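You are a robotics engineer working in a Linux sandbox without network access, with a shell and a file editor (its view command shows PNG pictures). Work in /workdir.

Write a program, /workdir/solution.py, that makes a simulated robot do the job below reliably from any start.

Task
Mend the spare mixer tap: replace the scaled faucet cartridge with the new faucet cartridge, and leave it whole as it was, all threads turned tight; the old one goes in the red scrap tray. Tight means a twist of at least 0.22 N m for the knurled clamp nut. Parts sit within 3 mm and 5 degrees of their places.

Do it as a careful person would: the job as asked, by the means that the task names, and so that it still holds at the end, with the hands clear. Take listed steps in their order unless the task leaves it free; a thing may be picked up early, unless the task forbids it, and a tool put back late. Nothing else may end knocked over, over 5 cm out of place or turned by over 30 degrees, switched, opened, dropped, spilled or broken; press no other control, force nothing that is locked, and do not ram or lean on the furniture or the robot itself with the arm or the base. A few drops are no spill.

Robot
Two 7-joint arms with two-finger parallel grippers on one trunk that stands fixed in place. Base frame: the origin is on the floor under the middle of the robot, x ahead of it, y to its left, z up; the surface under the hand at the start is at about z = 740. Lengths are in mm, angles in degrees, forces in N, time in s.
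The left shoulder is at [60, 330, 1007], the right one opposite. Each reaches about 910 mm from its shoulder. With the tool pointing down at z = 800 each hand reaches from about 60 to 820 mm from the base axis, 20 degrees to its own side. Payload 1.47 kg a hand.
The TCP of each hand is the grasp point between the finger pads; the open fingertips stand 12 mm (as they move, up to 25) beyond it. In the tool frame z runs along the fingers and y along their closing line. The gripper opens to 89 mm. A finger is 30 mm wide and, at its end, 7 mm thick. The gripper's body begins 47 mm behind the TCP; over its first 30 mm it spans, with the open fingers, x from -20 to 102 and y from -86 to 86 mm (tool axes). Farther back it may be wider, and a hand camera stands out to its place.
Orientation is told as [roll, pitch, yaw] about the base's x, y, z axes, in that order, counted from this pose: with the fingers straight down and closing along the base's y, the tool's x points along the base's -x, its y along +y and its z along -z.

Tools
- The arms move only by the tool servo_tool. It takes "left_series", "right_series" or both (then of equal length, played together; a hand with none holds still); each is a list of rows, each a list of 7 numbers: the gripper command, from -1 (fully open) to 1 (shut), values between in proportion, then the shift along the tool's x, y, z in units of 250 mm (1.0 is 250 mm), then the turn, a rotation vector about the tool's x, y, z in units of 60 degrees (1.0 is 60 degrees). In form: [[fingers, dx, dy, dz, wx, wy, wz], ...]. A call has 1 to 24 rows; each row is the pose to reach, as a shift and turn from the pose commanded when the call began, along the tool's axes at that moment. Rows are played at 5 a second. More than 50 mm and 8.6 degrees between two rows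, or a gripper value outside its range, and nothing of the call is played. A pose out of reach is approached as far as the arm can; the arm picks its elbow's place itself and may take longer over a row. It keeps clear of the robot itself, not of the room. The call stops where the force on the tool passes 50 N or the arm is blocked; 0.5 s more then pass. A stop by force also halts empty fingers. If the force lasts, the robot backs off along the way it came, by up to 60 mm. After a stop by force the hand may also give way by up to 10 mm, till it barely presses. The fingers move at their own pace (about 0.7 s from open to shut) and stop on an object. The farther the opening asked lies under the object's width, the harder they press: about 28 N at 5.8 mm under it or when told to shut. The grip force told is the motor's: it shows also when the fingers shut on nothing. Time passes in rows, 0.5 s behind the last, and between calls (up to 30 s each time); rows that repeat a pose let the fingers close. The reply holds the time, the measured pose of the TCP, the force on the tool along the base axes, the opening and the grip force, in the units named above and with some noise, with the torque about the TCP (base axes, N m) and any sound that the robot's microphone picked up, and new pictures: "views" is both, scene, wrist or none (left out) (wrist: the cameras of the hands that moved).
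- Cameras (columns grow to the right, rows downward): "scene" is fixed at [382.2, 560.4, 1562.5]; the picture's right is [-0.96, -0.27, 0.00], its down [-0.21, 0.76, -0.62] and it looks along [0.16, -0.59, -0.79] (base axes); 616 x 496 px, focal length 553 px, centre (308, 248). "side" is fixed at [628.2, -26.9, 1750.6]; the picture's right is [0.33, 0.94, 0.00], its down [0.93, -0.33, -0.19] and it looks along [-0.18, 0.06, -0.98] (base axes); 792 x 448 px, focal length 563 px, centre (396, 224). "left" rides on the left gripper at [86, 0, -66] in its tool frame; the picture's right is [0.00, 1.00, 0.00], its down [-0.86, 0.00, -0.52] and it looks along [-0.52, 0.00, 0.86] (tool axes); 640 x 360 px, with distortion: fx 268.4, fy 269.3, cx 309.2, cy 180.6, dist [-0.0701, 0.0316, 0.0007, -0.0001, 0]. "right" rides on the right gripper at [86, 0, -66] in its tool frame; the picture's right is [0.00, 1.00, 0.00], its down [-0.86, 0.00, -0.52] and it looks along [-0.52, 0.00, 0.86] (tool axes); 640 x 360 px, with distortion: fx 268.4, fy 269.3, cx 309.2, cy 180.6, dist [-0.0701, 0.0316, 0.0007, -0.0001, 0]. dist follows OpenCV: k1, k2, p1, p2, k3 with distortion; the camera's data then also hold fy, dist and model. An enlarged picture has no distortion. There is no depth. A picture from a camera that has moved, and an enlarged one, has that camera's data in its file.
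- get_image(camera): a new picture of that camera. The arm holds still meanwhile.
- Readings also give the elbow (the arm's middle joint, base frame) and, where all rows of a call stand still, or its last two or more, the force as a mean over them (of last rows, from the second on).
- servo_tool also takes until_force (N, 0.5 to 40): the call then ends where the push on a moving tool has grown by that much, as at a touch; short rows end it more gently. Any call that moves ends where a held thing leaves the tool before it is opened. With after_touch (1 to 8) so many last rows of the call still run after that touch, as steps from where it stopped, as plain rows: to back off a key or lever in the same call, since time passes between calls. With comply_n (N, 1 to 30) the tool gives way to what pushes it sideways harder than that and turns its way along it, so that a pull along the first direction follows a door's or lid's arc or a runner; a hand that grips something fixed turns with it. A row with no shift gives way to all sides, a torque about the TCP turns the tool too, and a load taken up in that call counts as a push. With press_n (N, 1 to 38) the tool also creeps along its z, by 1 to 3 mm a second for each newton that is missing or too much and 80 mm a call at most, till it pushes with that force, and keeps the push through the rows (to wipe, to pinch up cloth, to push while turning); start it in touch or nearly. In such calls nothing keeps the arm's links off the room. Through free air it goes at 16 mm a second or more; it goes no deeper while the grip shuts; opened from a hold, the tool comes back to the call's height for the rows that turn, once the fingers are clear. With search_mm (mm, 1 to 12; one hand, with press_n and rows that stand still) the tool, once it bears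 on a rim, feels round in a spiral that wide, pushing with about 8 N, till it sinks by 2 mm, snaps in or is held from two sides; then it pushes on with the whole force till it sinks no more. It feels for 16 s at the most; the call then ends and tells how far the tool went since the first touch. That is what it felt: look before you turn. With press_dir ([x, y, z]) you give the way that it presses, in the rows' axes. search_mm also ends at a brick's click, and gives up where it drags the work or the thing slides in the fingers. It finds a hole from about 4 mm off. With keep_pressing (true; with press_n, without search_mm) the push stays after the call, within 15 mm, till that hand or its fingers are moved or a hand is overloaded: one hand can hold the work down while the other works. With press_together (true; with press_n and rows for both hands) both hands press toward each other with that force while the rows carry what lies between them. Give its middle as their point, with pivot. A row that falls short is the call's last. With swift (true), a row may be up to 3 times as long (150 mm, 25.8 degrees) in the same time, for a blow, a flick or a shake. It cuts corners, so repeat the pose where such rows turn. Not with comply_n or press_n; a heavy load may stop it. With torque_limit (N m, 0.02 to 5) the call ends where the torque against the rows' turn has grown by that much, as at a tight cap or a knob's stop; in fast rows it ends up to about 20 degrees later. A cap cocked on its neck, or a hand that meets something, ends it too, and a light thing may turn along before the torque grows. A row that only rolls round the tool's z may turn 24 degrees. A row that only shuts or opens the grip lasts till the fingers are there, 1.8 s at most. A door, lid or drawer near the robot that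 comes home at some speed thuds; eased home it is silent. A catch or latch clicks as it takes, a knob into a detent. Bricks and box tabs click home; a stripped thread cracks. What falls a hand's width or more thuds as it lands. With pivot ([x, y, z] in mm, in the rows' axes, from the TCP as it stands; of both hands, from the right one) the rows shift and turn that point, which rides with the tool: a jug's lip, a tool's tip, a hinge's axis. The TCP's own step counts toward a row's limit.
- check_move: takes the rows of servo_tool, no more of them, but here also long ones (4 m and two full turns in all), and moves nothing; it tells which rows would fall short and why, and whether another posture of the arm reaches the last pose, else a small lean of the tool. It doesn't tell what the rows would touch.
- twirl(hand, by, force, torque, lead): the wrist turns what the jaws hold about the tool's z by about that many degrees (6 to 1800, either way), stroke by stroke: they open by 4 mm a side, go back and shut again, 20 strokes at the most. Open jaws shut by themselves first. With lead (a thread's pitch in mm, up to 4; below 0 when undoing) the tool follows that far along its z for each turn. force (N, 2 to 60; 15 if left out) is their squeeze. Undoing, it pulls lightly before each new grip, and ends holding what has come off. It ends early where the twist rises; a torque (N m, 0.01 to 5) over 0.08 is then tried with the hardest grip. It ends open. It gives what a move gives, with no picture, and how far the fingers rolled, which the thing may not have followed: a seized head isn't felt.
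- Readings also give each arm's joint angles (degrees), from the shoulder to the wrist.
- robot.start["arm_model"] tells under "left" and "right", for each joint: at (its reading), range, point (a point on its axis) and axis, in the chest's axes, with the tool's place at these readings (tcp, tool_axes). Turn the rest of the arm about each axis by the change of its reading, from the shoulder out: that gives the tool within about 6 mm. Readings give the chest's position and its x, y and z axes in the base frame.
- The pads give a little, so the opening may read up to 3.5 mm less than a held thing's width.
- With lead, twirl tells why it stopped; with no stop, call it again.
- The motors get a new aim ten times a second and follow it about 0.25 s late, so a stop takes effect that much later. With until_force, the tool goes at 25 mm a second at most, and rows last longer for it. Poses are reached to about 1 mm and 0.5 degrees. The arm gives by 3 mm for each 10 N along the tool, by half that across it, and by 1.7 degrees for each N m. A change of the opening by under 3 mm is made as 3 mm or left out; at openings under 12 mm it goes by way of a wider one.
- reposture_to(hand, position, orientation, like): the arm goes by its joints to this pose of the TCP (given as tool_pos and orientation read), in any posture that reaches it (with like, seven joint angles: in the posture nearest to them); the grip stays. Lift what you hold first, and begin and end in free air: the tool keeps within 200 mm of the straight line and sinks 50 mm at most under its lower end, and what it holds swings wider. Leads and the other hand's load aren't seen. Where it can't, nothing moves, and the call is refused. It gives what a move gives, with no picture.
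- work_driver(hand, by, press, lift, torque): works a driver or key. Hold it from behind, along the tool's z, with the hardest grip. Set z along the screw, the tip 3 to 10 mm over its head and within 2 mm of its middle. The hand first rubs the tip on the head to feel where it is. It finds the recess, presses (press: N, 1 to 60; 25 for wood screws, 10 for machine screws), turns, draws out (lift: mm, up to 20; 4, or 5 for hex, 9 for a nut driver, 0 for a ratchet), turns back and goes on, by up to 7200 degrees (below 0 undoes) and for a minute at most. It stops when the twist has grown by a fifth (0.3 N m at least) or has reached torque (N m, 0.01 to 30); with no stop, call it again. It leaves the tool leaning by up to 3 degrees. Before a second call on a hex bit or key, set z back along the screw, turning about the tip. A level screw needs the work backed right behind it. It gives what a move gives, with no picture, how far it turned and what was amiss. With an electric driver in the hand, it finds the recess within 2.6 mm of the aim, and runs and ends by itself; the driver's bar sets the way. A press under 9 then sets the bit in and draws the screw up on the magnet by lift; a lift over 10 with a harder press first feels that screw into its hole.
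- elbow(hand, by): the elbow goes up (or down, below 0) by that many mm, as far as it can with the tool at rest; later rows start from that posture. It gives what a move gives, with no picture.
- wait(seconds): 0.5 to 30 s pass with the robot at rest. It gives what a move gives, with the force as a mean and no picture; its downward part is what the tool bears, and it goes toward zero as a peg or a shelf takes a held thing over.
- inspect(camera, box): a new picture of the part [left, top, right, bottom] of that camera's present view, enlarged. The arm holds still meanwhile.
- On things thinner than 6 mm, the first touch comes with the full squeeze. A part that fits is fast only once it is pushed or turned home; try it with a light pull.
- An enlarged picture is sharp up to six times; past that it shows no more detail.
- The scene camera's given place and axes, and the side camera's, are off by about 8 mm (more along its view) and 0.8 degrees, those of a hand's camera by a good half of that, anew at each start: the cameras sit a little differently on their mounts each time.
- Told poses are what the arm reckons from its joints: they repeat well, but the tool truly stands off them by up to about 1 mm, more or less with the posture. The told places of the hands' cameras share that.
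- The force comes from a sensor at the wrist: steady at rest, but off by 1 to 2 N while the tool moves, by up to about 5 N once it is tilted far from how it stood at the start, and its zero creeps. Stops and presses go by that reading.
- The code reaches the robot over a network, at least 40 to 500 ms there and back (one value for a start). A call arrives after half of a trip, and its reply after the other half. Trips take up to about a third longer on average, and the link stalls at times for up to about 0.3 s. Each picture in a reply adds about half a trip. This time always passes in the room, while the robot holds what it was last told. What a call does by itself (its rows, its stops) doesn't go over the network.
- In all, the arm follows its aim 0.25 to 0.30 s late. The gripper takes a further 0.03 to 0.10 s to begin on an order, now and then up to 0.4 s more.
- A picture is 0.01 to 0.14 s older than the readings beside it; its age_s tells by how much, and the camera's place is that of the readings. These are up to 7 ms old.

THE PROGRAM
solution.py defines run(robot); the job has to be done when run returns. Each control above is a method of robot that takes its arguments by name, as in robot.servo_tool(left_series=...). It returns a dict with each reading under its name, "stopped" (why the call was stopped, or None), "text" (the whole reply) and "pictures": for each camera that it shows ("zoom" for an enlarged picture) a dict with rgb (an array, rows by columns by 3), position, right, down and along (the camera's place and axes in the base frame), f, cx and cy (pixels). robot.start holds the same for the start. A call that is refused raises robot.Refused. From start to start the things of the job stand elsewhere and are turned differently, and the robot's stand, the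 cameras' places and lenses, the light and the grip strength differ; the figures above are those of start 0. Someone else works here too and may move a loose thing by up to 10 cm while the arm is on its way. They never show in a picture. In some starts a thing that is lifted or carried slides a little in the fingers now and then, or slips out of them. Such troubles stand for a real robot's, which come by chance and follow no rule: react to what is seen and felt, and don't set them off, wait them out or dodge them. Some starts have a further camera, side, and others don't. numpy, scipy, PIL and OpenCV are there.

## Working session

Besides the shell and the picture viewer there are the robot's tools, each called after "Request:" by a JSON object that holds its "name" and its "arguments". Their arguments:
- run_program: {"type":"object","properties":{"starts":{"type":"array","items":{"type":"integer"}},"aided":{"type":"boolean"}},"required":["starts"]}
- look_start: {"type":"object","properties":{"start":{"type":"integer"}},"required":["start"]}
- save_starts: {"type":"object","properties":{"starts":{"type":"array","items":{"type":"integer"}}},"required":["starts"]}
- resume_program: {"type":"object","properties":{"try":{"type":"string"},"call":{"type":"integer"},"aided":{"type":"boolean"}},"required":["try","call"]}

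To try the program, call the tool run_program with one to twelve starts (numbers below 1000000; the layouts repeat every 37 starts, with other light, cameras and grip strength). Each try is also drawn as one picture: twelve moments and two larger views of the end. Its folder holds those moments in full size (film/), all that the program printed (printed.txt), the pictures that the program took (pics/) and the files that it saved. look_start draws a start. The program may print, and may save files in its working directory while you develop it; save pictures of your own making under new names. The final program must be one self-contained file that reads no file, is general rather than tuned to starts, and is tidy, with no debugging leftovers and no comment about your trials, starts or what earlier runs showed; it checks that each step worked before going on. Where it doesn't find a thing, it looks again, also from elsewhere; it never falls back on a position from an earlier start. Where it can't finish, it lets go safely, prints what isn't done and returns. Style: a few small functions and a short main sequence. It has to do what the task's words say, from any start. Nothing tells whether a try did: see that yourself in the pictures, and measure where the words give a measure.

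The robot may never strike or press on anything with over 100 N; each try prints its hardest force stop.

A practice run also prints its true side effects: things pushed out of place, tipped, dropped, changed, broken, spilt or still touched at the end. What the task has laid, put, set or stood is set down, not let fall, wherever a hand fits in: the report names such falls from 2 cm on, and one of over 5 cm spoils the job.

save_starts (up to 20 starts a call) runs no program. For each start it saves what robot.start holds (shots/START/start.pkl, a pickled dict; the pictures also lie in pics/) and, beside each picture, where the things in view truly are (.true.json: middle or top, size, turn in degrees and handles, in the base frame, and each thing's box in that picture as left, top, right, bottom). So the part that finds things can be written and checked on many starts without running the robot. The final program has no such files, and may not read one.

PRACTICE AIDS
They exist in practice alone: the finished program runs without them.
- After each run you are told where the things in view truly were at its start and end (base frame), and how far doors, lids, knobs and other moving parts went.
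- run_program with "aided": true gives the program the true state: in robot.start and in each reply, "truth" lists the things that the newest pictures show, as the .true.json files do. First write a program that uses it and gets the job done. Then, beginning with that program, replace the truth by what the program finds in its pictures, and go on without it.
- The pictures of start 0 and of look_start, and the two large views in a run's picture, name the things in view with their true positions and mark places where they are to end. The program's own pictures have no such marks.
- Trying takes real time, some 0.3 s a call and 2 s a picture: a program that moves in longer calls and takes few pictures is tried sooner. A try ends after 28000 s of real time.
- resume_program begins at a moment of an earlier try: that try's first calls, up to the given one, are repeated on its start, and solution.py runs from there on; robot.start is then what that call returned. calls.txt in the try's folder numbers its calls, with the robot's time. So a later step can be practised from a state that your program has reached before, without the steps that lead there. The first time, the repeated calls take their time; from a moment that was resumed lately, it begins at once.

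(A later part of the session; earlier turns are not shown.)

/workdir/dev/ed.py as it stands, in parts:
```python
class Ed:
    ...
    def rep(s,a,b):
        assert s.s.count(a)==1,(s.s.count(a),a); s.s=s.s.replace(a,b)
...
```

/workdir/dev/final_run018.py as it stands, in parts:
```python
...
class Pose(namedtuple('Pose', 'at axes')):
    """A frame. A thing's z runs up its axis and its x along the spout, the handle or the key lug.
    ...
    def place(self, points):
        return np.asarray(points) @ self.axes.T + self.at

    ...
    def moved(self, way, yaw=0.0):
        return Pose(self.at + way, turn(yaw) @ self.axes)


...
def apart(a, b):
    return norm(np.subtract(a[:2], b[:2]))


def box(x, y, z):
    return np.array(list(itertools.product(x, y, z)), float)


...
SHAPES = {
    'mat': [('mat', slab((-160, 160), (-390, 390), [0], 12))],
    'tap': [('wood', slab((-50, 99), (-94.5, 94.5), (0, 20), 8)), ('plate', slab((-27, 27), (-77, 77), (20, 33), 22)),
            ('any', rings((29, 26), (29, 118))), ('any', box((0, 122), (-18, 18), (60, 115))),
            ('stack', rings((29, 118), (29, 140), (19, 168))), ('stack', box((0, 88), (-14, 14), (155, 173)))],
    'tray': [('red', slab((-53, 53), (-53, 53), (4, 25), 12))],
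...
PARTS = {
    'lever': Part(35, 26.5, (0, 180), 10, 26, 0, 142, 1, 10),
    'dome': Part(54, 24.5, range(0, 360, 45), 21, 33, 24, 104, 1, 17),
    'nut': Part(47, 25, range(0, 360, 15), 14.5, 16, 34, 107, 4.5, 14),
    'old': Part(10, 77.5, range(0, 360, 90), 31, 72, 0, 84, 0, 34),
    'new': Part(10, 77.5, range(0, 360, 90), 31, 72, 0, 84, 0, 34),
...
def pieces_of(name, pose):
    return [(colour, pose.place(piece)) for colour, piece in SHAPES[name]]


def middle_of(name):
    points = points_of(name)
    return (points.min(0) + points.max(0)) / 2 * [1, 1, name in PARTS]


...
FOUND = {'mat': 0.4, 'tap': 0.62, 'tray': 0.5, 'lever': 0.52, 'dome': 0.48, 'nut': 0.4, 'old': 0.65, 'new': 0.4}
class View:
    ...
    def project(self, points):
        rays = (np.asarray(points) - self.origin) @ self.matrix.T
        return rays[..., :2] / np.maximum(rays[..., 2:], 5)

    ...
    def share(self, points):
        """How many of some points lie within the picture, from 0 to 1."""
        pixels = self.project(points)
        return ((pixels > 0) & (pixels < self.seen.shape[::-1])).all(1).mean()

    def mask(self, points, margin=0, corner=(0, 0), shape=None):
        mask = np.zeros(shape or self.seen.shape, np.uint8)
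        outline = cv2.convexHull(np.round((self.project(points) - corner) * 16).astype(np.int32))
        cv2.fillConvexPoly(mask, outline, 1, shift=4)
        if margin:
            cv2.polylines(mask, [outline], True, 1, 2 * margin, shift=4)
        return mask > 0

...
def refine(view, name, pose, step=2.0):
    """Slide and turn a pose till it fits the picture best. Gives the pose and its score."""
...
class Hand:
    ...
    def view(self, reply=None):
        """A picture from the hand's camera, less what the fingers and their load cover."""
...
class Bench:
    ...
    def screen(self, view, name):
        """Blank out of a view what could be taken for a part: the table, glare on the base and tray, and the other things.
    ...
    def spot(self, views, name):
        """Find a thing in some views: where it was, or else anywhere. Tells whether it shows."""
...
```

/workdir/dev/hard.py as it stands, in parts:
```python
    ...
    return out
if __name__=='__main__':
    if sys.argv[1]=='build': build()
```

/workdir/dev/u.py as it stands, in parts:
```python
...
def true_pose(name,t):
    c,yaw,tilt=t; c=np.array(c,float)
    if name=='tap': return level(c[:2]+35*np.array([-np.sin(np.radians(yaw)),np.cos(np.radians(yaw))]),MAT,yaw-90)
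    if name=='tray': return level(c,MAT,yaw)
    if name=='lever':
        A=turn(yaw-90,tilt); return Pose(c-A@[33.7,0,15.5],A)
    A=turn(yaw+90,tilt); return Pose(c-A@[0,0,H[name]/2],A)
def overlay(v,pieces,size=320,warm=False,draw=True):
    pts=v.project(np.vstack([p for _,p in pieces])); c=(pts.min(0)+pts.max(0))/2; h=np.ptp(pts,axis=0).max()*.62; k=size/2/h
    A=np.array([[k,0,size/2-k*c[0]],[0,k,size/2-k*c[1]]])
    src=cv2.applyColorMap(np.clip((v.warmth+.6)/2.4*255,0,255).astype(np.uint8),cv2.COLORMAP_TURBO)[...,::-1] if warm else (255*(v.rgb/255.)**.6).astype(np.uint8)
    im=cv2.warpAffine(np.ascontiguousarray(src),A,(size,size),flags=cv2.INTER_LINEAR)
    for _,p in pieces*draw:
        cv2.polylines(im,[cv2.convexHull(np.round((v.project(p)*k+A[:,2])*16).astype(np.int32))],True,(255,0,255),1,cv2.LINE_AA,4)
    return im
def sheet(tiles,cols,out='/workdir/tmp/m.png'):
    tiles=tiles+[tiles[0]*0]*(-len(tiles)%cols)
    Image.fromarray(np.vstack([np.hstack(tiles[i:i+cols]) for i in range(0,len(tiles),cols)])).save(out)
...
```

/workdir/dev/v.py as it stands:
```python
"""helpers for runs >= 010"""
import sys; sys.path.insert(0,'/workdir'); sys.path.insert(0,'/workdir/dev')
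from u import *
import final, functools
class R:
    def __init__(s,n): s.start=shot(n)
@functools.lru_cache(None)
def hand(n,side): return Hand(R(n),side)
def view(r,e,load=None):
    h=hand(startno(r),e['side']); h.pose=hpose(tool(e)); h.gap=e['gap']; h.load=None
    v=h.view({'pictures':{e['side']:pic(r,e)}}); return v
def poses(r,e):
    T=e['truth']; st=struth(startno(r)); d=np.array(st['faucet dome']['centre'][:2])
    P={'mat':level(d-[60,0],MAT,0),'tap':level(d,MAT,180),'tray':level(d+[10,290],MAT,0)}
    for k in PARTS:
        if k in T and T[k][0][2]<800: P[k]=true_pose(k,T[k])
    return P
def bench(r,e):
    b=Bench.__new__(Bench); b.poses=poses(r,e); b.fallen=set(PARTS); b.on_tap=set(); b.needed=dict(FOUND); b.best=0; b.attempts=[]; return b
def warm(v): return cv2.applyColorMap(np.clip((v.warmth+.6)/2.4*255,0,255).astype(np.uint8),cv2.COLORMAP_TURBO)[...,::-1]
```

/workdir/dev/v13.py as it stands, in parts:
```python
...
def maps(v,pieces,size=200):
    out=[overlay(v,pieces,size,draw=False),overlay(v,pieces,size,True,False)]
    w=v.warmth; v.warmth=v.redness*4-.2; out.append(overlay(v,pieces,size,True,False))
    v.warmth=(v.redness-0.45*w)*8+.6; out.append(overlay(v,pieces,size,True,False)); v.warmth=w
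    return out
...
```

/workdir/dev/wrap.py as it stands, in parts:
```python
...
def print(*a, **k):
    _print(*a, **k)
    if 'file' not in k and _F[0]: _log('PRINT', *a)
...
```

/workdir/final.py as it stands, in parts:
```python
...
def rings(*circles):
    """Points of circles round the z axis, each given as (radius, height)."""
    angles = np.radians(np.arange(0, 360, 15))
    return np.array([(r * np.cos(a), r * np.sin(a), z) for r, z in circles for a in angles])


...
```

```bash
cd /workdir/dev && cat > v22.py <<'EOF'
from hard import *
S=pickle.load(open('hard.pkl','rb'))
T=[]
sel=[s for s in S if s[2] in ('dome','lever') and s[3]=='on']
for r,i,k,kd,fn in sel:
    e=log(r)[i]; v=view(r,e); P=poses(r,e); pose=true_pose(k,e['truth'][k]); pcs=pieces_of(k,pose)
    base=v.mask(P['tap'].place(SHAPES['tap'][0][1][SHAPES['tap'][0][1][:,2]>1]*[.94,.94,1]))&(v.seen>0)
    for c,p in pieces_of('tap',P['tap'])[1:]+pcs: base&=~v.mask(p,3)
    part=np.any([v.mask(p) for c,p in pcs],0)&(v.seen>0)
    if base.sum()<50 or part.sum()<50: continue
    print(r[-11:],i,k,fn,'wood',np.percentile(v.warmth[base],[3,15,50,90]).round(2),'part',np.percentile(v.warmth[part],[10,30,50,70,90]).round(2))
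    big=[('x',np.array(e['truth'][k][0])+box((-40,40),(-40,40),[0]))]
    T.append(np.hstack([overlay(v,big,190,draw=False),overlay(v,big,190,warm=True,draw=False)]))
sheet(T[:50],5)
EOF
python v22.py
```

```text
/012_start4 47 dome far wood [0.61 0.62 0.67 0.79] part [0.34 0.46 0.51 0.64 1.01]
/012_start4 48 dome far wood [0.67 0.7  0.76 0.93] part [0.27 0.48 0.51 0.73 1.03]
/012_start4 49 dome far wood [0.6  0.62 0.63 0.84] part [0.29 0.45 0.51 0.6  0.93]
/012_start4 57 dome far wood [0.67 0.7  0.75 0.85] part [0.35 0.48 0.53 0.75 1.06]
/012_start4 63 dome far wood [0.6  0.61 0.67 0.93] part [0.21 0.47 0.52 0.67 0.99]
/012_start9 15 dome far wood [0.61 0.63 0.65 0.88] part [0.17 0.4  0.49 0.54 0.78]
/013_start6 7 lever far wood [0.84 0.92 1.   1.09] part [0.   0.02 0.11 0.55 0.9 ]
/013_start6 8 lever far wood [0.74 0.77 0.83 0.93] part [0.01 0.24 0.59 0.85 0.89]
/013_start6 19 lever far wood [0.65 0.72 0.92 1.01] part [0.02 0.02 0.06 0.39 0.65]
/018_start1 8 dome far wood [0.59 0.62 0.71 0.84] part [0.4  0.52 0.56 0.7  1.12]
/018_start1 9 dome far wood [0.66 0.69 0.74 0.8 ] part [0.47 0.53 0.58 0.7  0.98]
/018_start1 20 dome far wood [0.6  0.61 0.66 0.98] part [0.5  0.55 0.59 0.72 1.2 ]
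/018_start1 22 dome near wood [0.75 0.79 0.84 0.89] part [0.44 0.49 0.54 0.58 0.87]
/018_start1 24 dome far wood [0.71 0.73 0.8  0.99] part [0.41 0.5  0.55 0.77 1.11]
/018_start1 25 dome far wood [0.59 0.61 0.67 0.78] part [0.39 0.52 0.57 0.71 1.06]
/018_start1 26 dome far wood [0.68 0.71 0.76 0.92] part [0.44 0.51 0.57 0.78 1.14]
/018_start1 28 dome far wood [0.56 0.58 0.66 0.75] part [0.32 0.51 0.57 0.66 0.89]
/018_start1 29 dome far wood [0.71 0.74 0.83 1.03] part [0.4  0.51 0.56 0.71 1.07]
/018_start1 30 dome far wood [0.54 0.58 0.67 0.73] part [0.25 0.49 0.55 0.63 0.76]
/018_start1 31 dome near wood [0.77 0.8  0.85 0.89] part [0.43 0.49 0.55 0.59 0.82]
/018_start1 32 dome near wood [0.73 0.79 0.86 0.89] part [0.19 0.47 0.52 0.58 0.86]
/018_start1 52 lever far wood [0.81 0.86 0.94 1.07] part [0.48 0.54 0.55 0.6  0.78]
/018_start1 53 lever near wood [0.47 0.84 0.94 1.04] part [0.48 0.53 0.59 0.76 1.02]
/018_start1 54 lever near wood [0.36 0.88 0.93 0.99] part [0.37 0.52 0.57 0.84 0.98]
018_start12 26 lever far wood [0.48 0.59 0.64 0.95] part [0.13 0.39 0.47 0.55 0.68]
018_start12 28 lever far wood [0.36 0.75 0.84 0.97] part [-0.03  0.17  0.51  0.83  0.94]
018_start12 31 lever far wood [0.42 0.64 0.74 0.88] part [0.35 0.45 0.55 0.74 0.88]
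018_start12 32 lever far wood [0.47 0.66 0.73 0.88] part [0.14 0.46 0.59 0.73 0.83]
018_start12 33 lever far wood [0.46 0.74 0.84 0.97] part [-0.03  0.05  0.53  0.8   0.89]
018_start12 44 lever far wood [0.56 0.6  0.64 0.94] part [0.01 0.02 0.36 0.52 0.93]
018_start12 45 lever far wood [0.61 0.65 0.74 0.97] part [-0.03 -0.02  0.08  0.53  0.98]
018_start12 47 lever far wood [0.62 0.63 0.69 0.88] part [0.44 0.49 0.56 0.65 0.8 ]
018_start12 48 lever near wood [0.44 0.47 0.83 0.91] part [0.3  0.4  0.44 0.48 0.59]
018_start12 49 lever near wood [0.55 0.65 0.85 1.09] part [0.36 0.41 0.42 0.44 0.51]
018_start12 50 lever far wood [0.65 0.68 0.76 0.89] part [0.44 0.5  0.58 0.74 0.83]
/018_start3 19 dome far wood [0.74 0.77 0.83 0.93] part [0.28 0.44 0.51 0.6  0.89]
/018_start3 20 dome far wood [0.64 0.66 0.72 0.97] part [0.31 0.46 0.51 0.57 0.74]
/018_start3 31 dome far wood [0.61 0.63 0.66 0.97] part [0.32 0.47 0.53 0.58 0.79]
/018_start3 32 dome far wood [0.69 0.81 0.96 1.11] part [0.4  0.47 0.51 0.57 0.84]
/018_start3 34 dome far wood [0.76 0.79 0.85 0.91] part [0.24 0.43 0.52 0.58 0.79]
/018_start3 35 dome near wood [0.73 0.81 0.89 0.96] part [0.25 0.45 0.49 0.68 1.1 ]
/018_start3 38 dome near wood [0.84 0.88 0.91 0.97] part [0.13 0.41 0.51 0.58 1.12]
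/018_start3 39 dome near wood [0.85 0.89 0.92 0.98] part [0.13 0.4  0.51 0.57 1.  ]
/018_start6 25 dome far wood [0.83 0.9  0.97 1.07] part [0.28 0.46 0.51 0.6  0.95]
/018_start6 26 dome far wood [0.75 0.79 0.85 1.02] part [0.37 0.48 0.55 0.61 0.77]
/018_start6 27 dome far wood [0.82 0.88 0.95 1.04] part [0.25 0.46 0.51 0.61 0.96]
/018_start6 41 dome near wood [0.89 0.92 0.97 1.08] part [0.1  0.4  0.5  0.59 1.19]
/018_start9 67 lever far wood [0.62 0.67 0.88 1.01] part [0.43 0.49 0.5  0.52 0.91]
/018_start9 68 lever near wood [0.45 0.68 0.91 1.03] part [0.14 0.48 0.55 0.81 0.89]
/018_start9 69 lever near wood [0.39 0.52 0.86 0.98] part [0.02 0.45 0.52 0.57 1.04]
```

View /workdir/tmp/m.png

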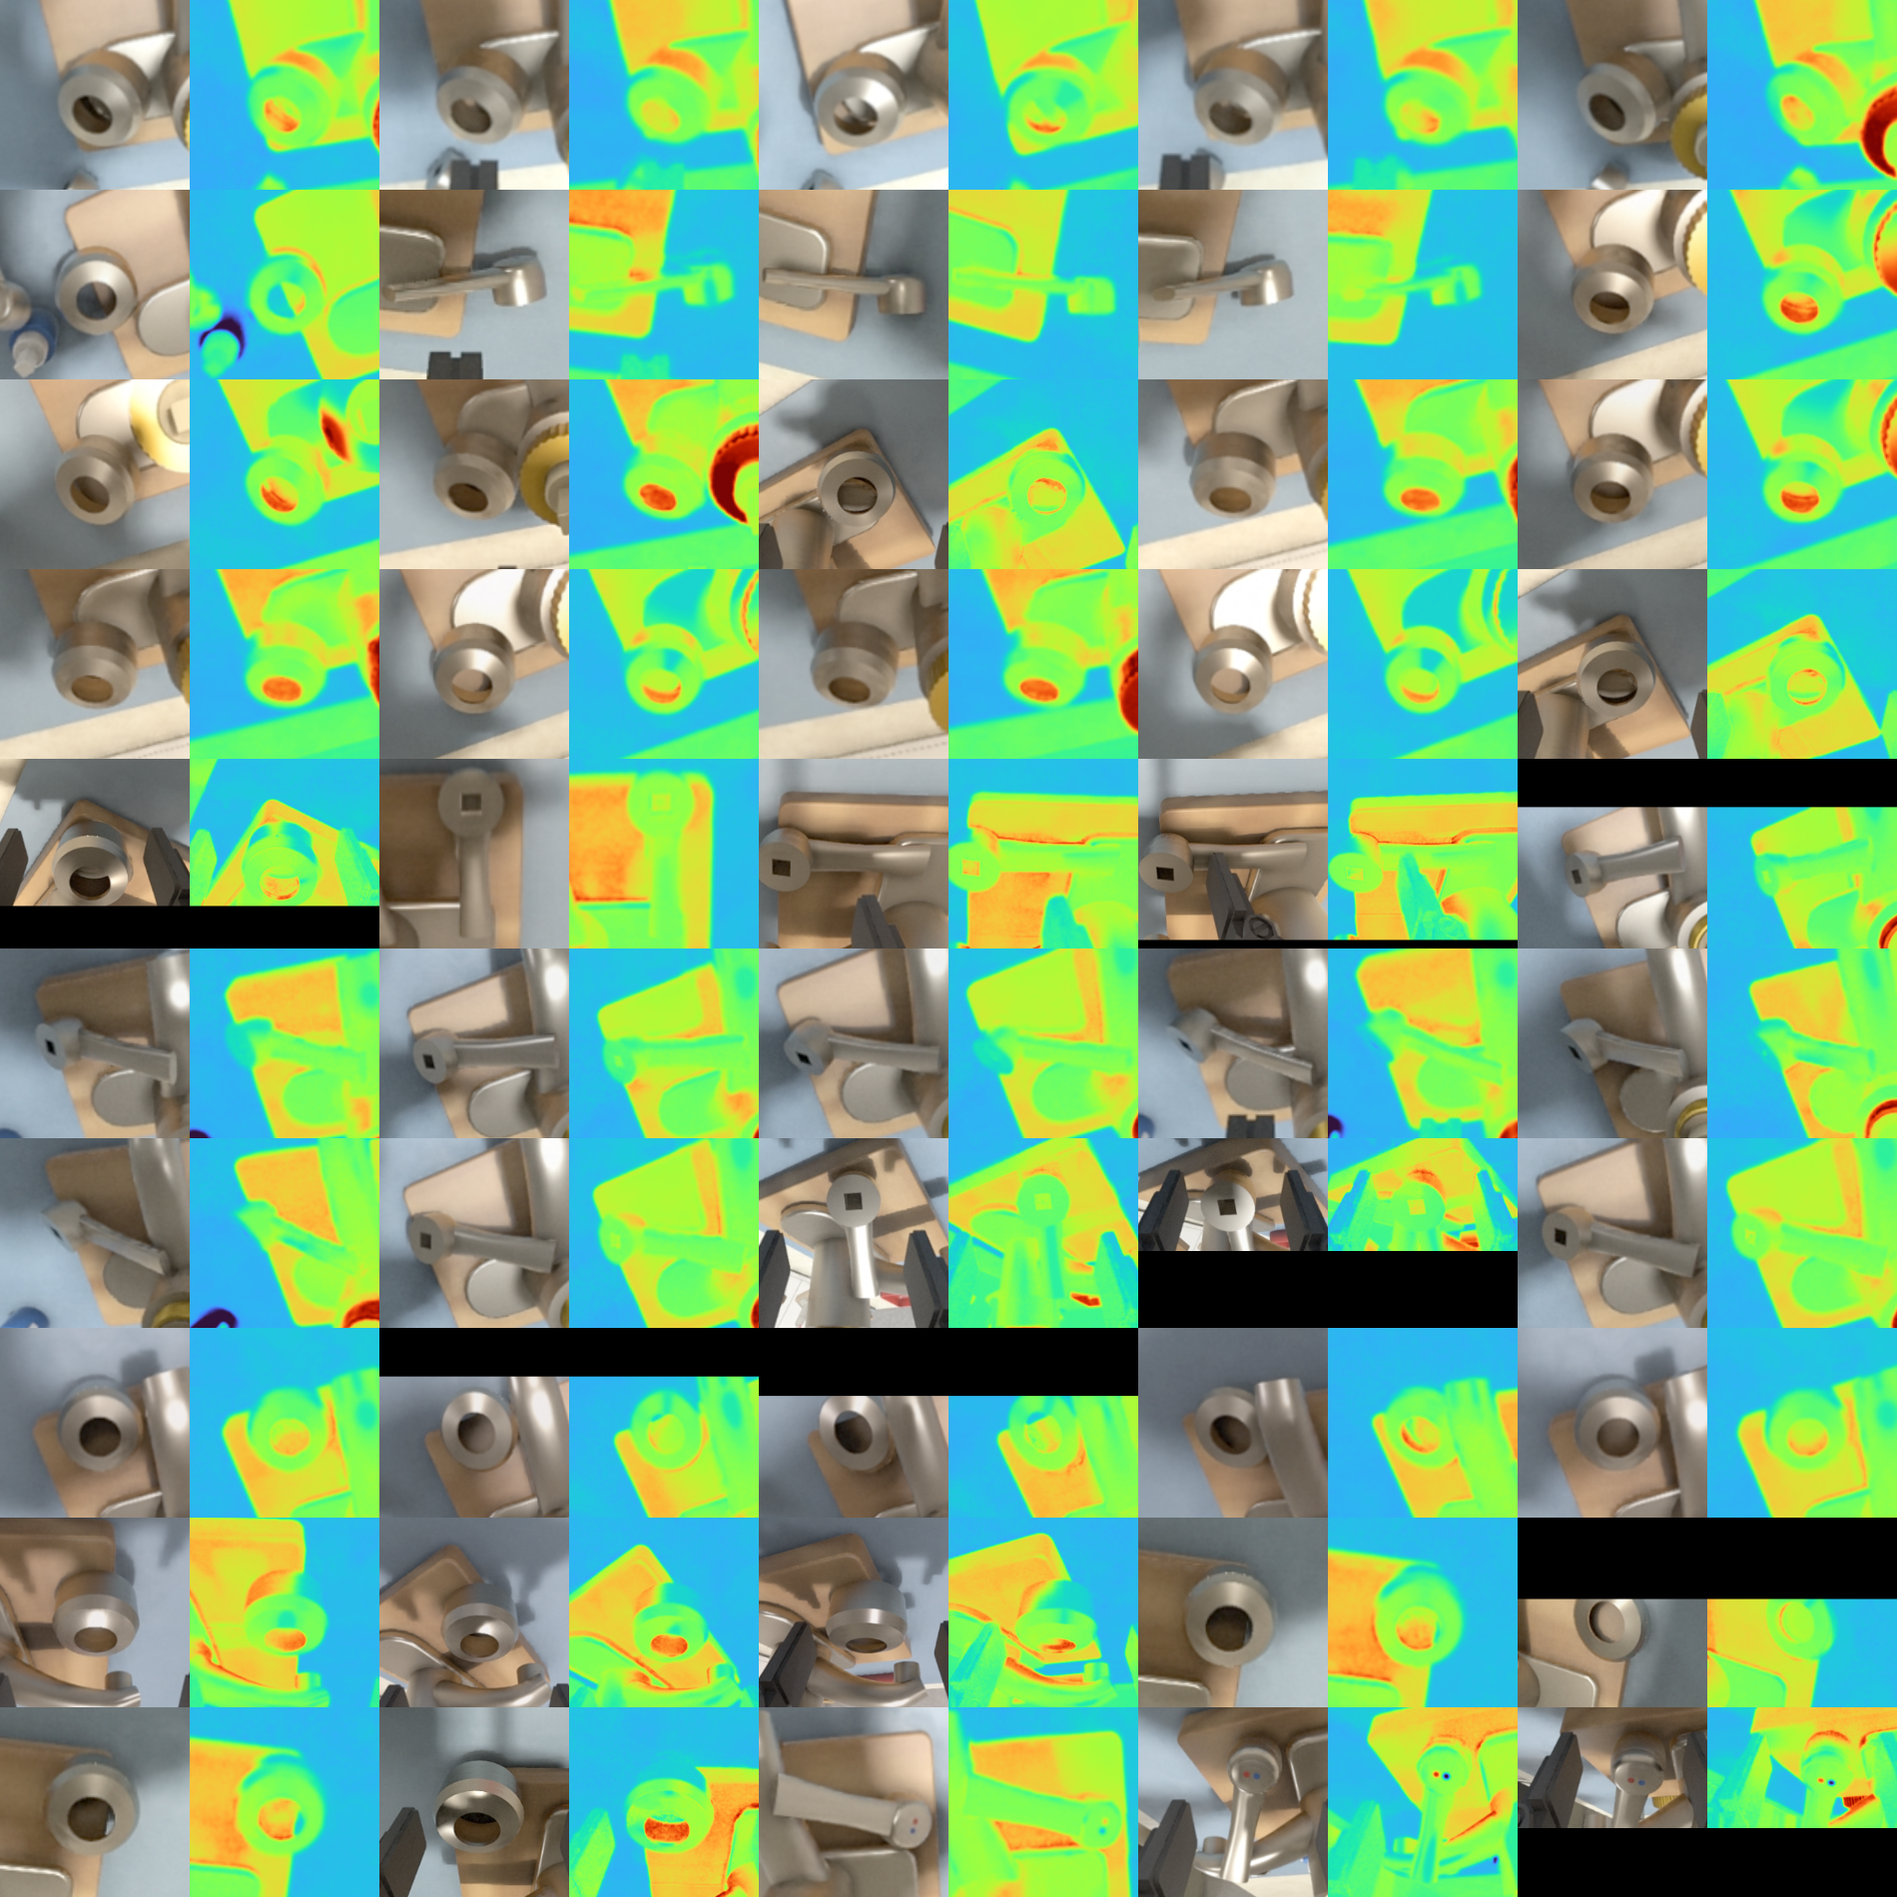

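```bash
cd /workdir/dev && cat > hardeval.py <<'EOF'
"""python hardeval.py TAG [kinds] [names]: evaluate spot/refine on the hard set; results in tmp/TAG.pkl"""
from hard import *
def cls(u): return 0 if u>.75 else 2 if u<-.75 else 1
def one(s):
    r,i,k,kd,fn=s; e=log(r)[i]; t=e['truth'][k]; b=bench(r,e); b.poses.pop(k,None); v=view(r,e); c=np.array(t[0]); tp=true_pose(k,t)
    b.needed[k]=-2
    if kd!='off' and not LOW: b.needed[k]=FOUND[k]
    if v.share(c[None])<1: return None
    if fn=='far':
        b.spot([v],k); p=b.poses.get(k); sc=b.best
        if p is None: return (s,sc,999,False,None)
    else:
        if 40<t[2]<140 and k=='lever': return None
        b.screen(v,k); p,sc=refine(v,k,tp.moved([2,-2,0]))
    return (s,sc,apart(p.place(middle_of(k)),c),cls(p.upright)==cls(np.cos(np.radians(t[2]))),tuple(p))
LOW=False
def report(R):
    import collections
    G=collections.defaultdict(list)
    for s,sc,err,ok,p in R: G[s[2:]].append((sc,err,ok))
    for g in sorted(G):
        a=np.array(G[g],float); good=a[:,1]<(12 if g[0]=='lever' else 8)
        print(f'{g[0]:5} {g[1]:3} {g[2]:4} n{len(a):3} good {good.sum():3} +way {(good&(a[:,2]>0)).sum():3} wrong {((~good)&(a[:,1]<900)).sum():3} none {(a[:,1]>900).sum():3} score good {np.percentile(a[good,0],[10,50]).round(2) if good.any() else ""} err {np.median(a[good,1]) if good.any() else 0:.1f} bad {np.sort(a[~good,0])[::-1][:4].round(2)}')
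if __name__=='__main__':
    S=pickle.load(open('hard.pkl','rb')); kinds=sys.argv[2].split(',') if len(sys.argv)>2 else ['on','by','mat']; names=sys.argv[3].split(',') if len(sys.argv)>3 else list(PARTS)
    S=[s for j,s in enumerate(S) if s[3] in kinds and s[2] in names and (s[3]!='mat' or j%(4 if s[4]=='far' else 2)==0)]
    cv2.setNumThreads(1)
    with mp.Pool(2) as P: R=[x for x in P.map(one,S,8) if x]
    pickle.dump(R,open(f'../tmp/{sys.argv[1]}.pkl','wb')); report(R)
EOF
time OMP_NUM_THREADS=1 python hardeval.py base
```

```text
dome  by  far  n 21 good  10 +way   5 wrong   2 none   9 score good [0.49 0.52] err 5.6 bad [0.49 0.48 0.47 0.47]
dome  by  near n  8 good   5 +way   5 wrong   3 none   0 score good [0.28 0.44] err 4.4 bad [0.33 0.33 0.15]
dome  mat far  n 29 good  28 +way  28 wrong   1 none   0 score good [0.53 0.65] err 2.3 bad [0.49]
dome  mat near n 65 good  63 +way  63 wrong   2 none   0 score good [0.36 0.57] err 2.1 bad [0.41 0.33]
dome  on  far  n 23 good   1 +way   0 wrong   1 none  21 score good [0.49 0.49] err 6.0 bad [0.53 0.48 0.47 0.46]
dome  on  near n  7 good   7 +way   7 wrong   0 none   0 score good [0.23 0.39] err 2.0 bad []
lever by  far  n 28 good  18 +way  15 wrong   2 none   8 score good [0.54 0.6 ] err 1.9 bad [0.61 0.57 0.51 0.51]
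lever by  near n  2 good   2 +way   2 wrong   0 none   0 score good [0.48 0.51] err 6.9 bad []
lever mat far  n 46 good  44 +way  33 wrong   0 none   2 score good [0.59 0.75] err 2.0 bad [0.49 0.48]
lever mat near n 89 good  89 +way  89 wrong   0 none   0 score good [0.43 0.71] err 3.0 bad []
lever on  far  n 14 good   4 +way   2 wrong   0 none  10 score good [0.54 0.59] err 7.0 bad [0.47 0.45 0.42 0.39]
lever on  near n  6 good   5 +way   5 wrong   1 none   0 score good [0.05 0.24] err 5.1 bad [0.26]
new   by  far  n  4 good   2 +way   2 wrong   0 none   2 score good [0.58 0.6 ] err 2.0 bad [0. 0.]
new   mat far  n 23 good  23 +way  23 wrong   0 none   0 score good [0.55 0.65] err 1.5 bad []
new   mat near n 56 good  47 +way  47 wrong   9 none   0 score good [0.43 0.73] err 2.0 bad [0.37 0.34 0.29 0.28]
new   on  far  n  4 good   4 +way   4 wrong   0 none   0 score good [0.47 0.5 ] err 1.2 bad []
nut   by  far  n 17 good  17 +way  11 wrong   0 none   0 score good [0.51 0.62] err 3.1 bad []
nut   by  near n 10 good   9 +way   9 wrong   1 none   0 score good [0.34 0.66] err 3.3 bad [0.44]
nut   mat far  n 30 good  30 +way  30 wrong   0 none   0 score good [0.65 0.71] err 1.4 bad []
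nut   mat near n 68 good  68 +way  68 wrong   0 none   0 score good [0.63 0.71] err 1.3 bad []
nut   on  far  n 27 good   9 +way   8 wrong   8 none  10 score good [0.54 0.58] err 1.0 bad [0.61 0.59 0.57 0.56]
nut   on  near n 24 good  24 +way  24 wrong   0 none   0 score good [0.46 0.54] err 3.1 bad []
old   by  far  n  4 good   4 +way   4 wrong   0 none   0 score good [0.81 0.84] err 1.2 bad []
old   mat far  n 20 good  20 +way  20 wrong   0 none   0 score good [0.88 0.9 ] err 2.2 bad []
old   mat near n 30 good  29 +way  29 wrong   1 none   0 score good [0.81 0.86] err 2.2 bad [0.67]
old   on  far  n  8 good   1 +way   1 wrong   0 none   7 score good [0.69 0.69] err 2.1 bad [0.57 0.55 0.53 0.53]
real	3m18.309s
user	6m27.868s
sys	0m1.183s
```

```bash
cd /workdir && cp final.py dev/final_ctx10.py && cat dev/ed.py && cd dev && python - <<'EOF'
from ed import Ed
with Ed() as e:
    e.rep("""'nut': [('brass', rings((23.2, 0), (23.2, 16))), ('hole', rings((10.5, 15.5)))],""","""'nut': [('brass', rings((23.2, 0), (23.2, 16))), ('bore', rings((10.5, 15.5)))],""")
    e.rep("""        self.maps.update({shiny:""","""        self.yellow = np.clip((0.43 * self.warmth - self.redness) / 0.02, -1, 1)
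        self.maps['brass'] = np.minimum(self.maps['brass'], np.clip((0.36 * self.warmth - self.redness) / 0.04, -1, 1))
        self.maps['bore'] = -self.maps['brass']
        self.maps.update({shiny:""")
    e.rep("""        view.maps['khaki'][base] = np.clip((0.43 * view.warmth - view.redness) / 0.02, -1, view.maps['khaki'])[base]
""","""        view.maps['khaki'][base] = np.minimum(view.yellow, view.maps['khaki'])[base]
        view.maps['metal'][base] = np.clip((0.6 - view.warmth) / 0.04, -1, view.maps['metal'])[base]
        view.maps['hole'][base] = -view.maps['metal'][base]
        view.maps['wall'][base] = np.clip(view.maps['metal'], 0, 0.5)[base]
""")
EOF
time OMP_NUM_THREADS=1 python hardeval.py v1 on,by dome,lever,nut
```

```text
class Ed:
    def __init__(s,f='/workdir/final.py'): s.f=f; s.s=open(f).read()
    def rep(s,a,b):
        assert s.s.count(a)==1,(s.s.count(a),a); s.s=s.s.replace(a,b)
    def between(s,a,b,new):
        i=s.s.index(a); j=s.s.index(b,i); s.s=s.s[:i]+new+s.s[j:]
    def __enter__(s): return s
    def __exit__(s,t,*a):
        if t is None: open(s.f,'w').write(s.s)
dome  by  far  n 21 good   9 +way   6 wrong   3 none   9 score good [0.49 0.51] err 5.8 bad [0.54 0.49 0.48 0.48]
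dome  by  near n  8 good   6 +way   6 wrong   2 none   0 score good [0.13 0.37] err 5.0 bad [0.35 0.3 ]
dome  on  far  n 23 good   7 +way   7 wrong   2 none  14 score good [0.51 0.62] err 1.0 bad [0.6  0.5  0.47 0.47]
dome  on  near n  7 good   7 +way   7 wrong   0 none   0 score good [0.2  0.42] err 1.1 bad []
lever by  far  n 28 good  19 +way  14 wrong   1 none   8 score good [0.55 0.61] err 2.6 bad [0.62 0.51 0.51 0.5 ]
lever by  near n  2 good   2 +way   2 wrong   0 none   0 score good [0.45 0.45] err 3.7 bad []
lever on  far  n 14 good   3 +way   1 wrong   0 none  11 score good [0.58 0.61] err 8.3 bad [0.45 0.44 0.39 0.37]
lever on  near n  6 good   6 +way   6 wrong   0 none   0 score good [0.06 0.11] err 7.2 bad []
nut   by  far  n 17 good  16 +way  10 wrong   0 none   1 score good [0.55 0.68] err 3.0 bad [0.4]
nut   by  near n 10 good   9 +way   9 wrong   1 none   0 score good [0.4 0.8] err 3.2 bad [0.54]
nut   on  far  n 27 good  23 +way  22 wrong   0 none   4 score good [0.54 0.69] err 2.2 bad [0. 0. 0. 0.]
nut   on  near n 24 good  24 +way  24 wrong   0 none   0 score good [0.72 0.81] err 2.8 bad []
real	1m20.450s
user	2m36.502s
sys	0m0.405s
```

```bash
cd /workdir/dev && sed -i 's/^LOW=False/LOW=True/' hardeval.py && cat > hardshow.py <<'EOF'
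from hard import *
R=pickle.load(open(f'../tmp/{sys.argv[1]}.pkl','rb')); cond=eval('lambda k,kd,fn,sc,err,ok:'+sys.argv[2]); T=[]
for (r,i,k,kd,fn),sc,err,ok,p in R:
    if not cond(k,kd,fn,sc,err,ok): continue
    e=log(r)[i]; b=bench(r,e); b.poses.pop(k,None); v=view(r,e); b.needed[k]=-2; b.screen(v,k); c=np.array(e['truth'][k][0])
    pcs=pieces_of(k,Pose(*p)) if p else []
    big=('x',c+box((-45,45),(-45,45),[0]))
    pts=v.project(big[1]); cc=pts.mean(0); h=np.ptp(pts,axis=0).max()*.62; S=200; kk=S/2/h; A=np.array([[kk,0,S/2-kk*cc[0]],[0,kk,S/2-kk*cc[1]]])
    m=v.maps[{'nut':'brass','old':'khaki','new':'blue'}.get(k,'metal')]*v.seen
    ims=[]
    for src in ((255*(v.rgb/255.)**.6).astype(np.uint8),np.repeat(((m+1)*127).astype(np.uint8)[...,None],3,2)):
        im=cv2.warpAffine(np.ascontiguousarray(src),A,(S,S))
        for _,q in pcs: cv2.polylines(im,[cv2.convexHull(np.round((v.project(q)*kk+A[:,2])*16).astype(np.int32))],True,(255,0,255),1,cv2.LINE_AA,4)
        ims.append(im)
    im=np.hstack(ims); cv2.putText(im,f'{r[-11:].strip("/s")}:{i} s{sc:.2f} e{err:.0f} t{e["truth"][k][2]:.0f} u{p[1][2,2] if p else 0:.1f}',(2,12),0,.42,(255,255,0),1); T.append(im)
print(len(T)); sheet(T[:40],5)
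EOF
time OMP_NUM_THREADS=1 python hardeval.py v1 on,by dome,lever,old; python hardshow.py v1 "k=='dome' and fn=='far' and (sc<.48 or err>8 or not ok)"
```

```text
dome  by  far  n 21 good  15 +way   9 wrong   6 none   0 score good [0.31 0.49] err 5.6 bad [0.54 0.49 0.48 0.48]
dome  by  near n  8 good   6 +way   6 wrong   2 none   0 score good [0.13 0.37] err 5.0 bad [0.35 0.3 ]
dome  on  far  n 23 good  13 +way  13 wrong  10 none   0 score good [0.23 0.51] err 1.0 bad [0.6  0.5  0.47 0.47]
dome  on  near n  7 good   7 +way   7 wrong   0 none   0 score good [0.2  0.42] err 1.1 bad []
lever by  far  n 28 good  26 +way  21 wrong   2 none   0 score good [0.45 0.56] err 2.7 bad [0.62 0.19]
lever by  near n  2 good   2 +way   2 wrong   0 none   0 score good [0.45 0.45] err 3.7 bad []
lever on  far  n 14 good   9 +way   7 wrong   5 none   0 score good [0.33 0.44] err 7.0 bad [0.39 0.37 0.29 0.28]
lever on  near n  6 good   6 +way   6 wrong   0 none   0 score good [0.06 0.11] err 7.2 bad []
old   by  far  n  4 good   4 +way   4 wrong   0 none   0 score good [0.81 0.84] err 1.2 bad []
old   on  far  n  8 good   7 +way   7 wrong   1 none   0 score good [0.52 0.53] err 2.4 bad [0.33]
31
real	1m11.585s
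user	2m20.896s
sys	0m0.282s
```

View /workdir/tmp/m.png

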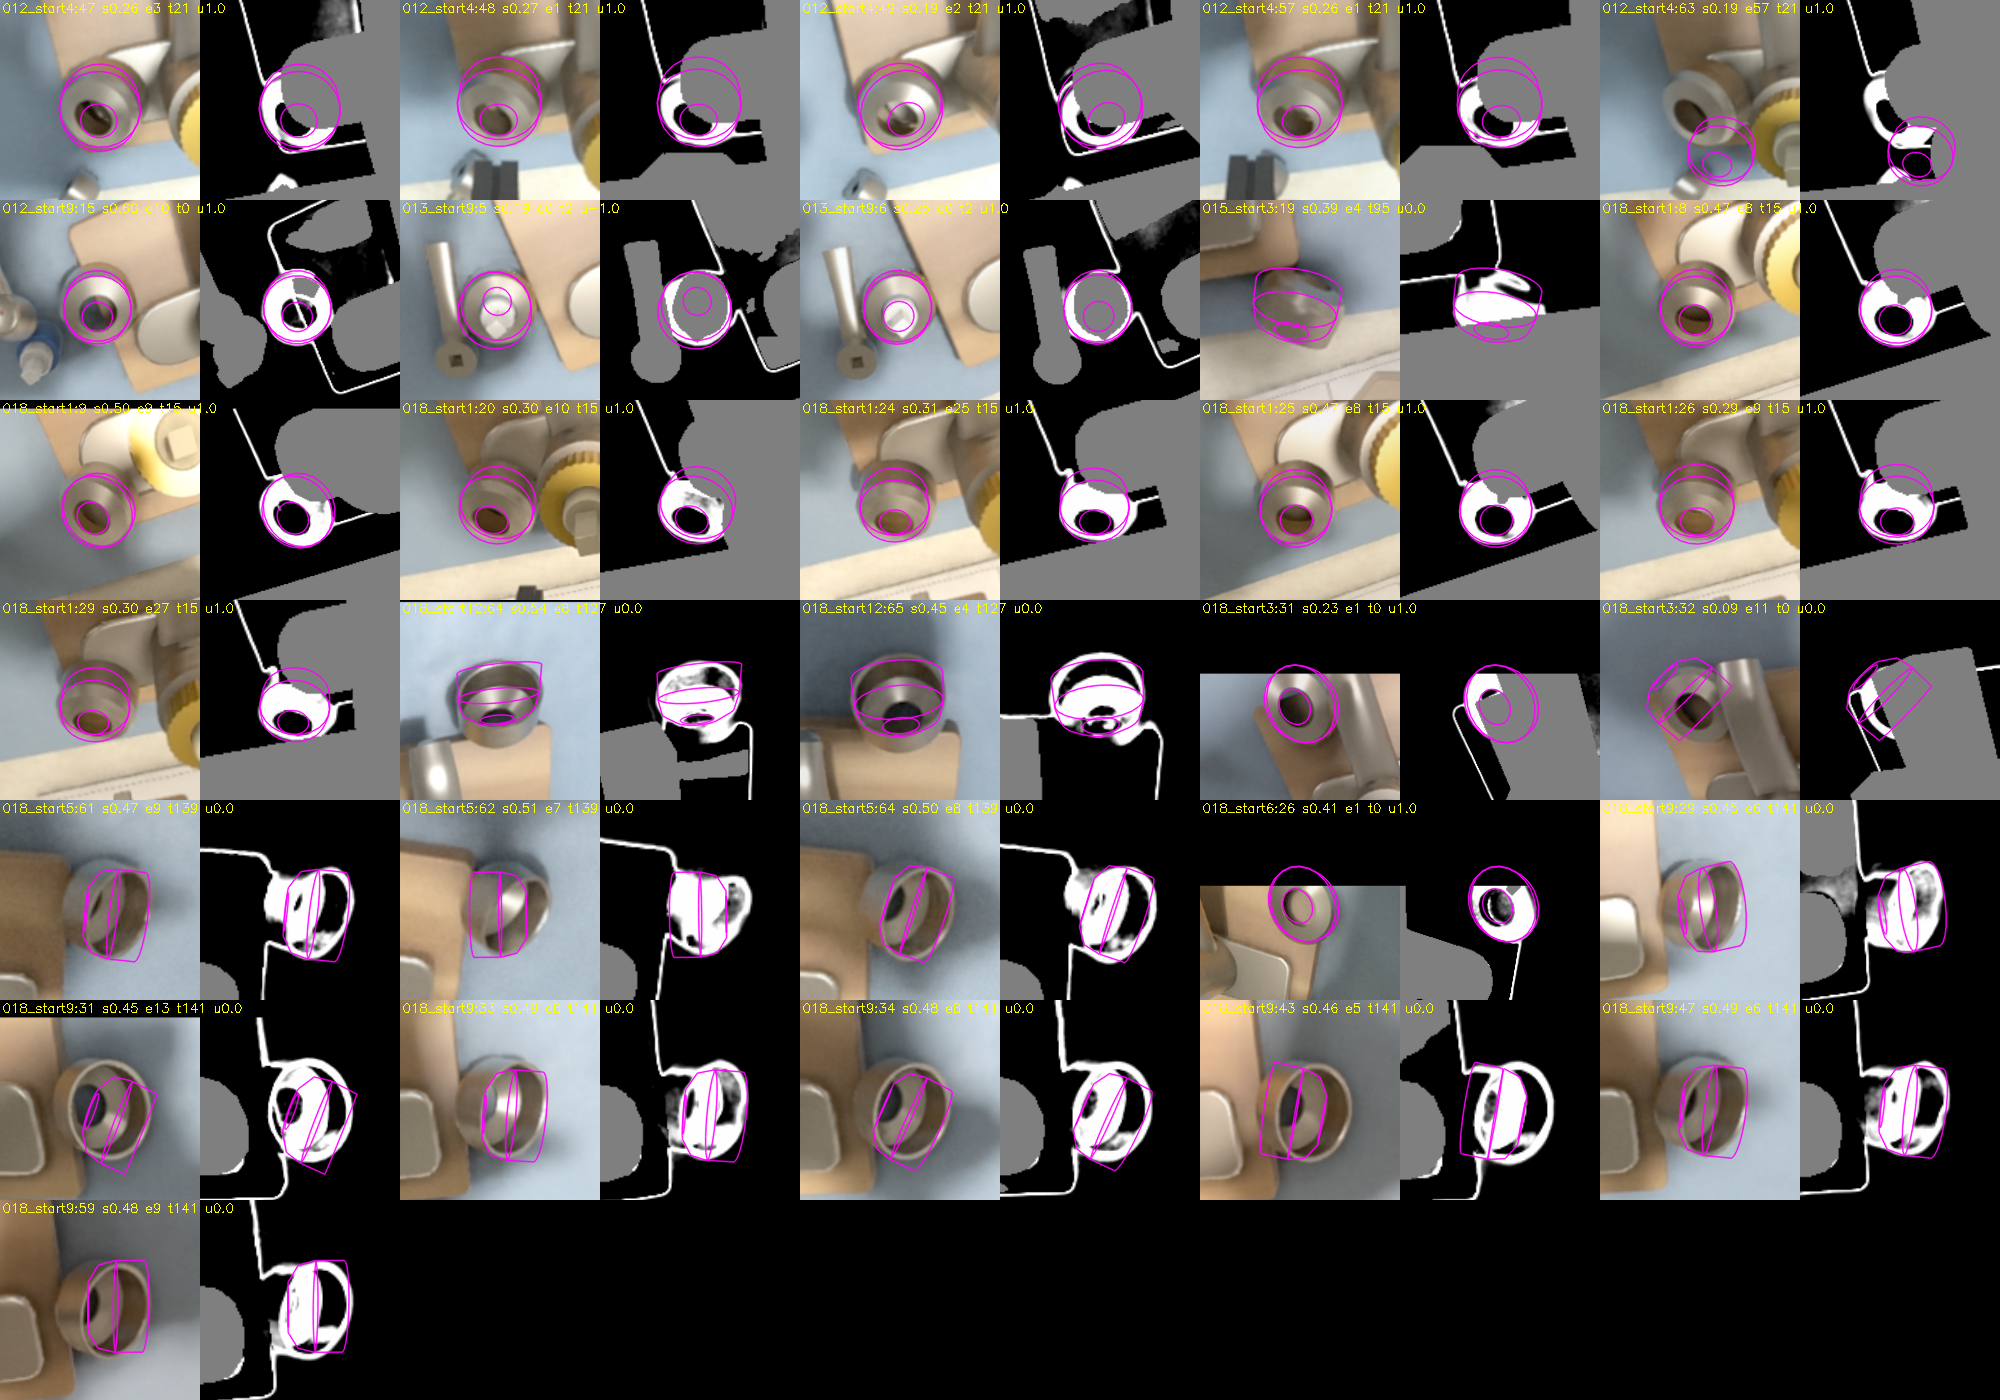

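```bash
cd /workdir/dev && python hardshow.py v1 "k!='dome' and (sc<.5 or err>10 or not ok)"
```

```text
36
```

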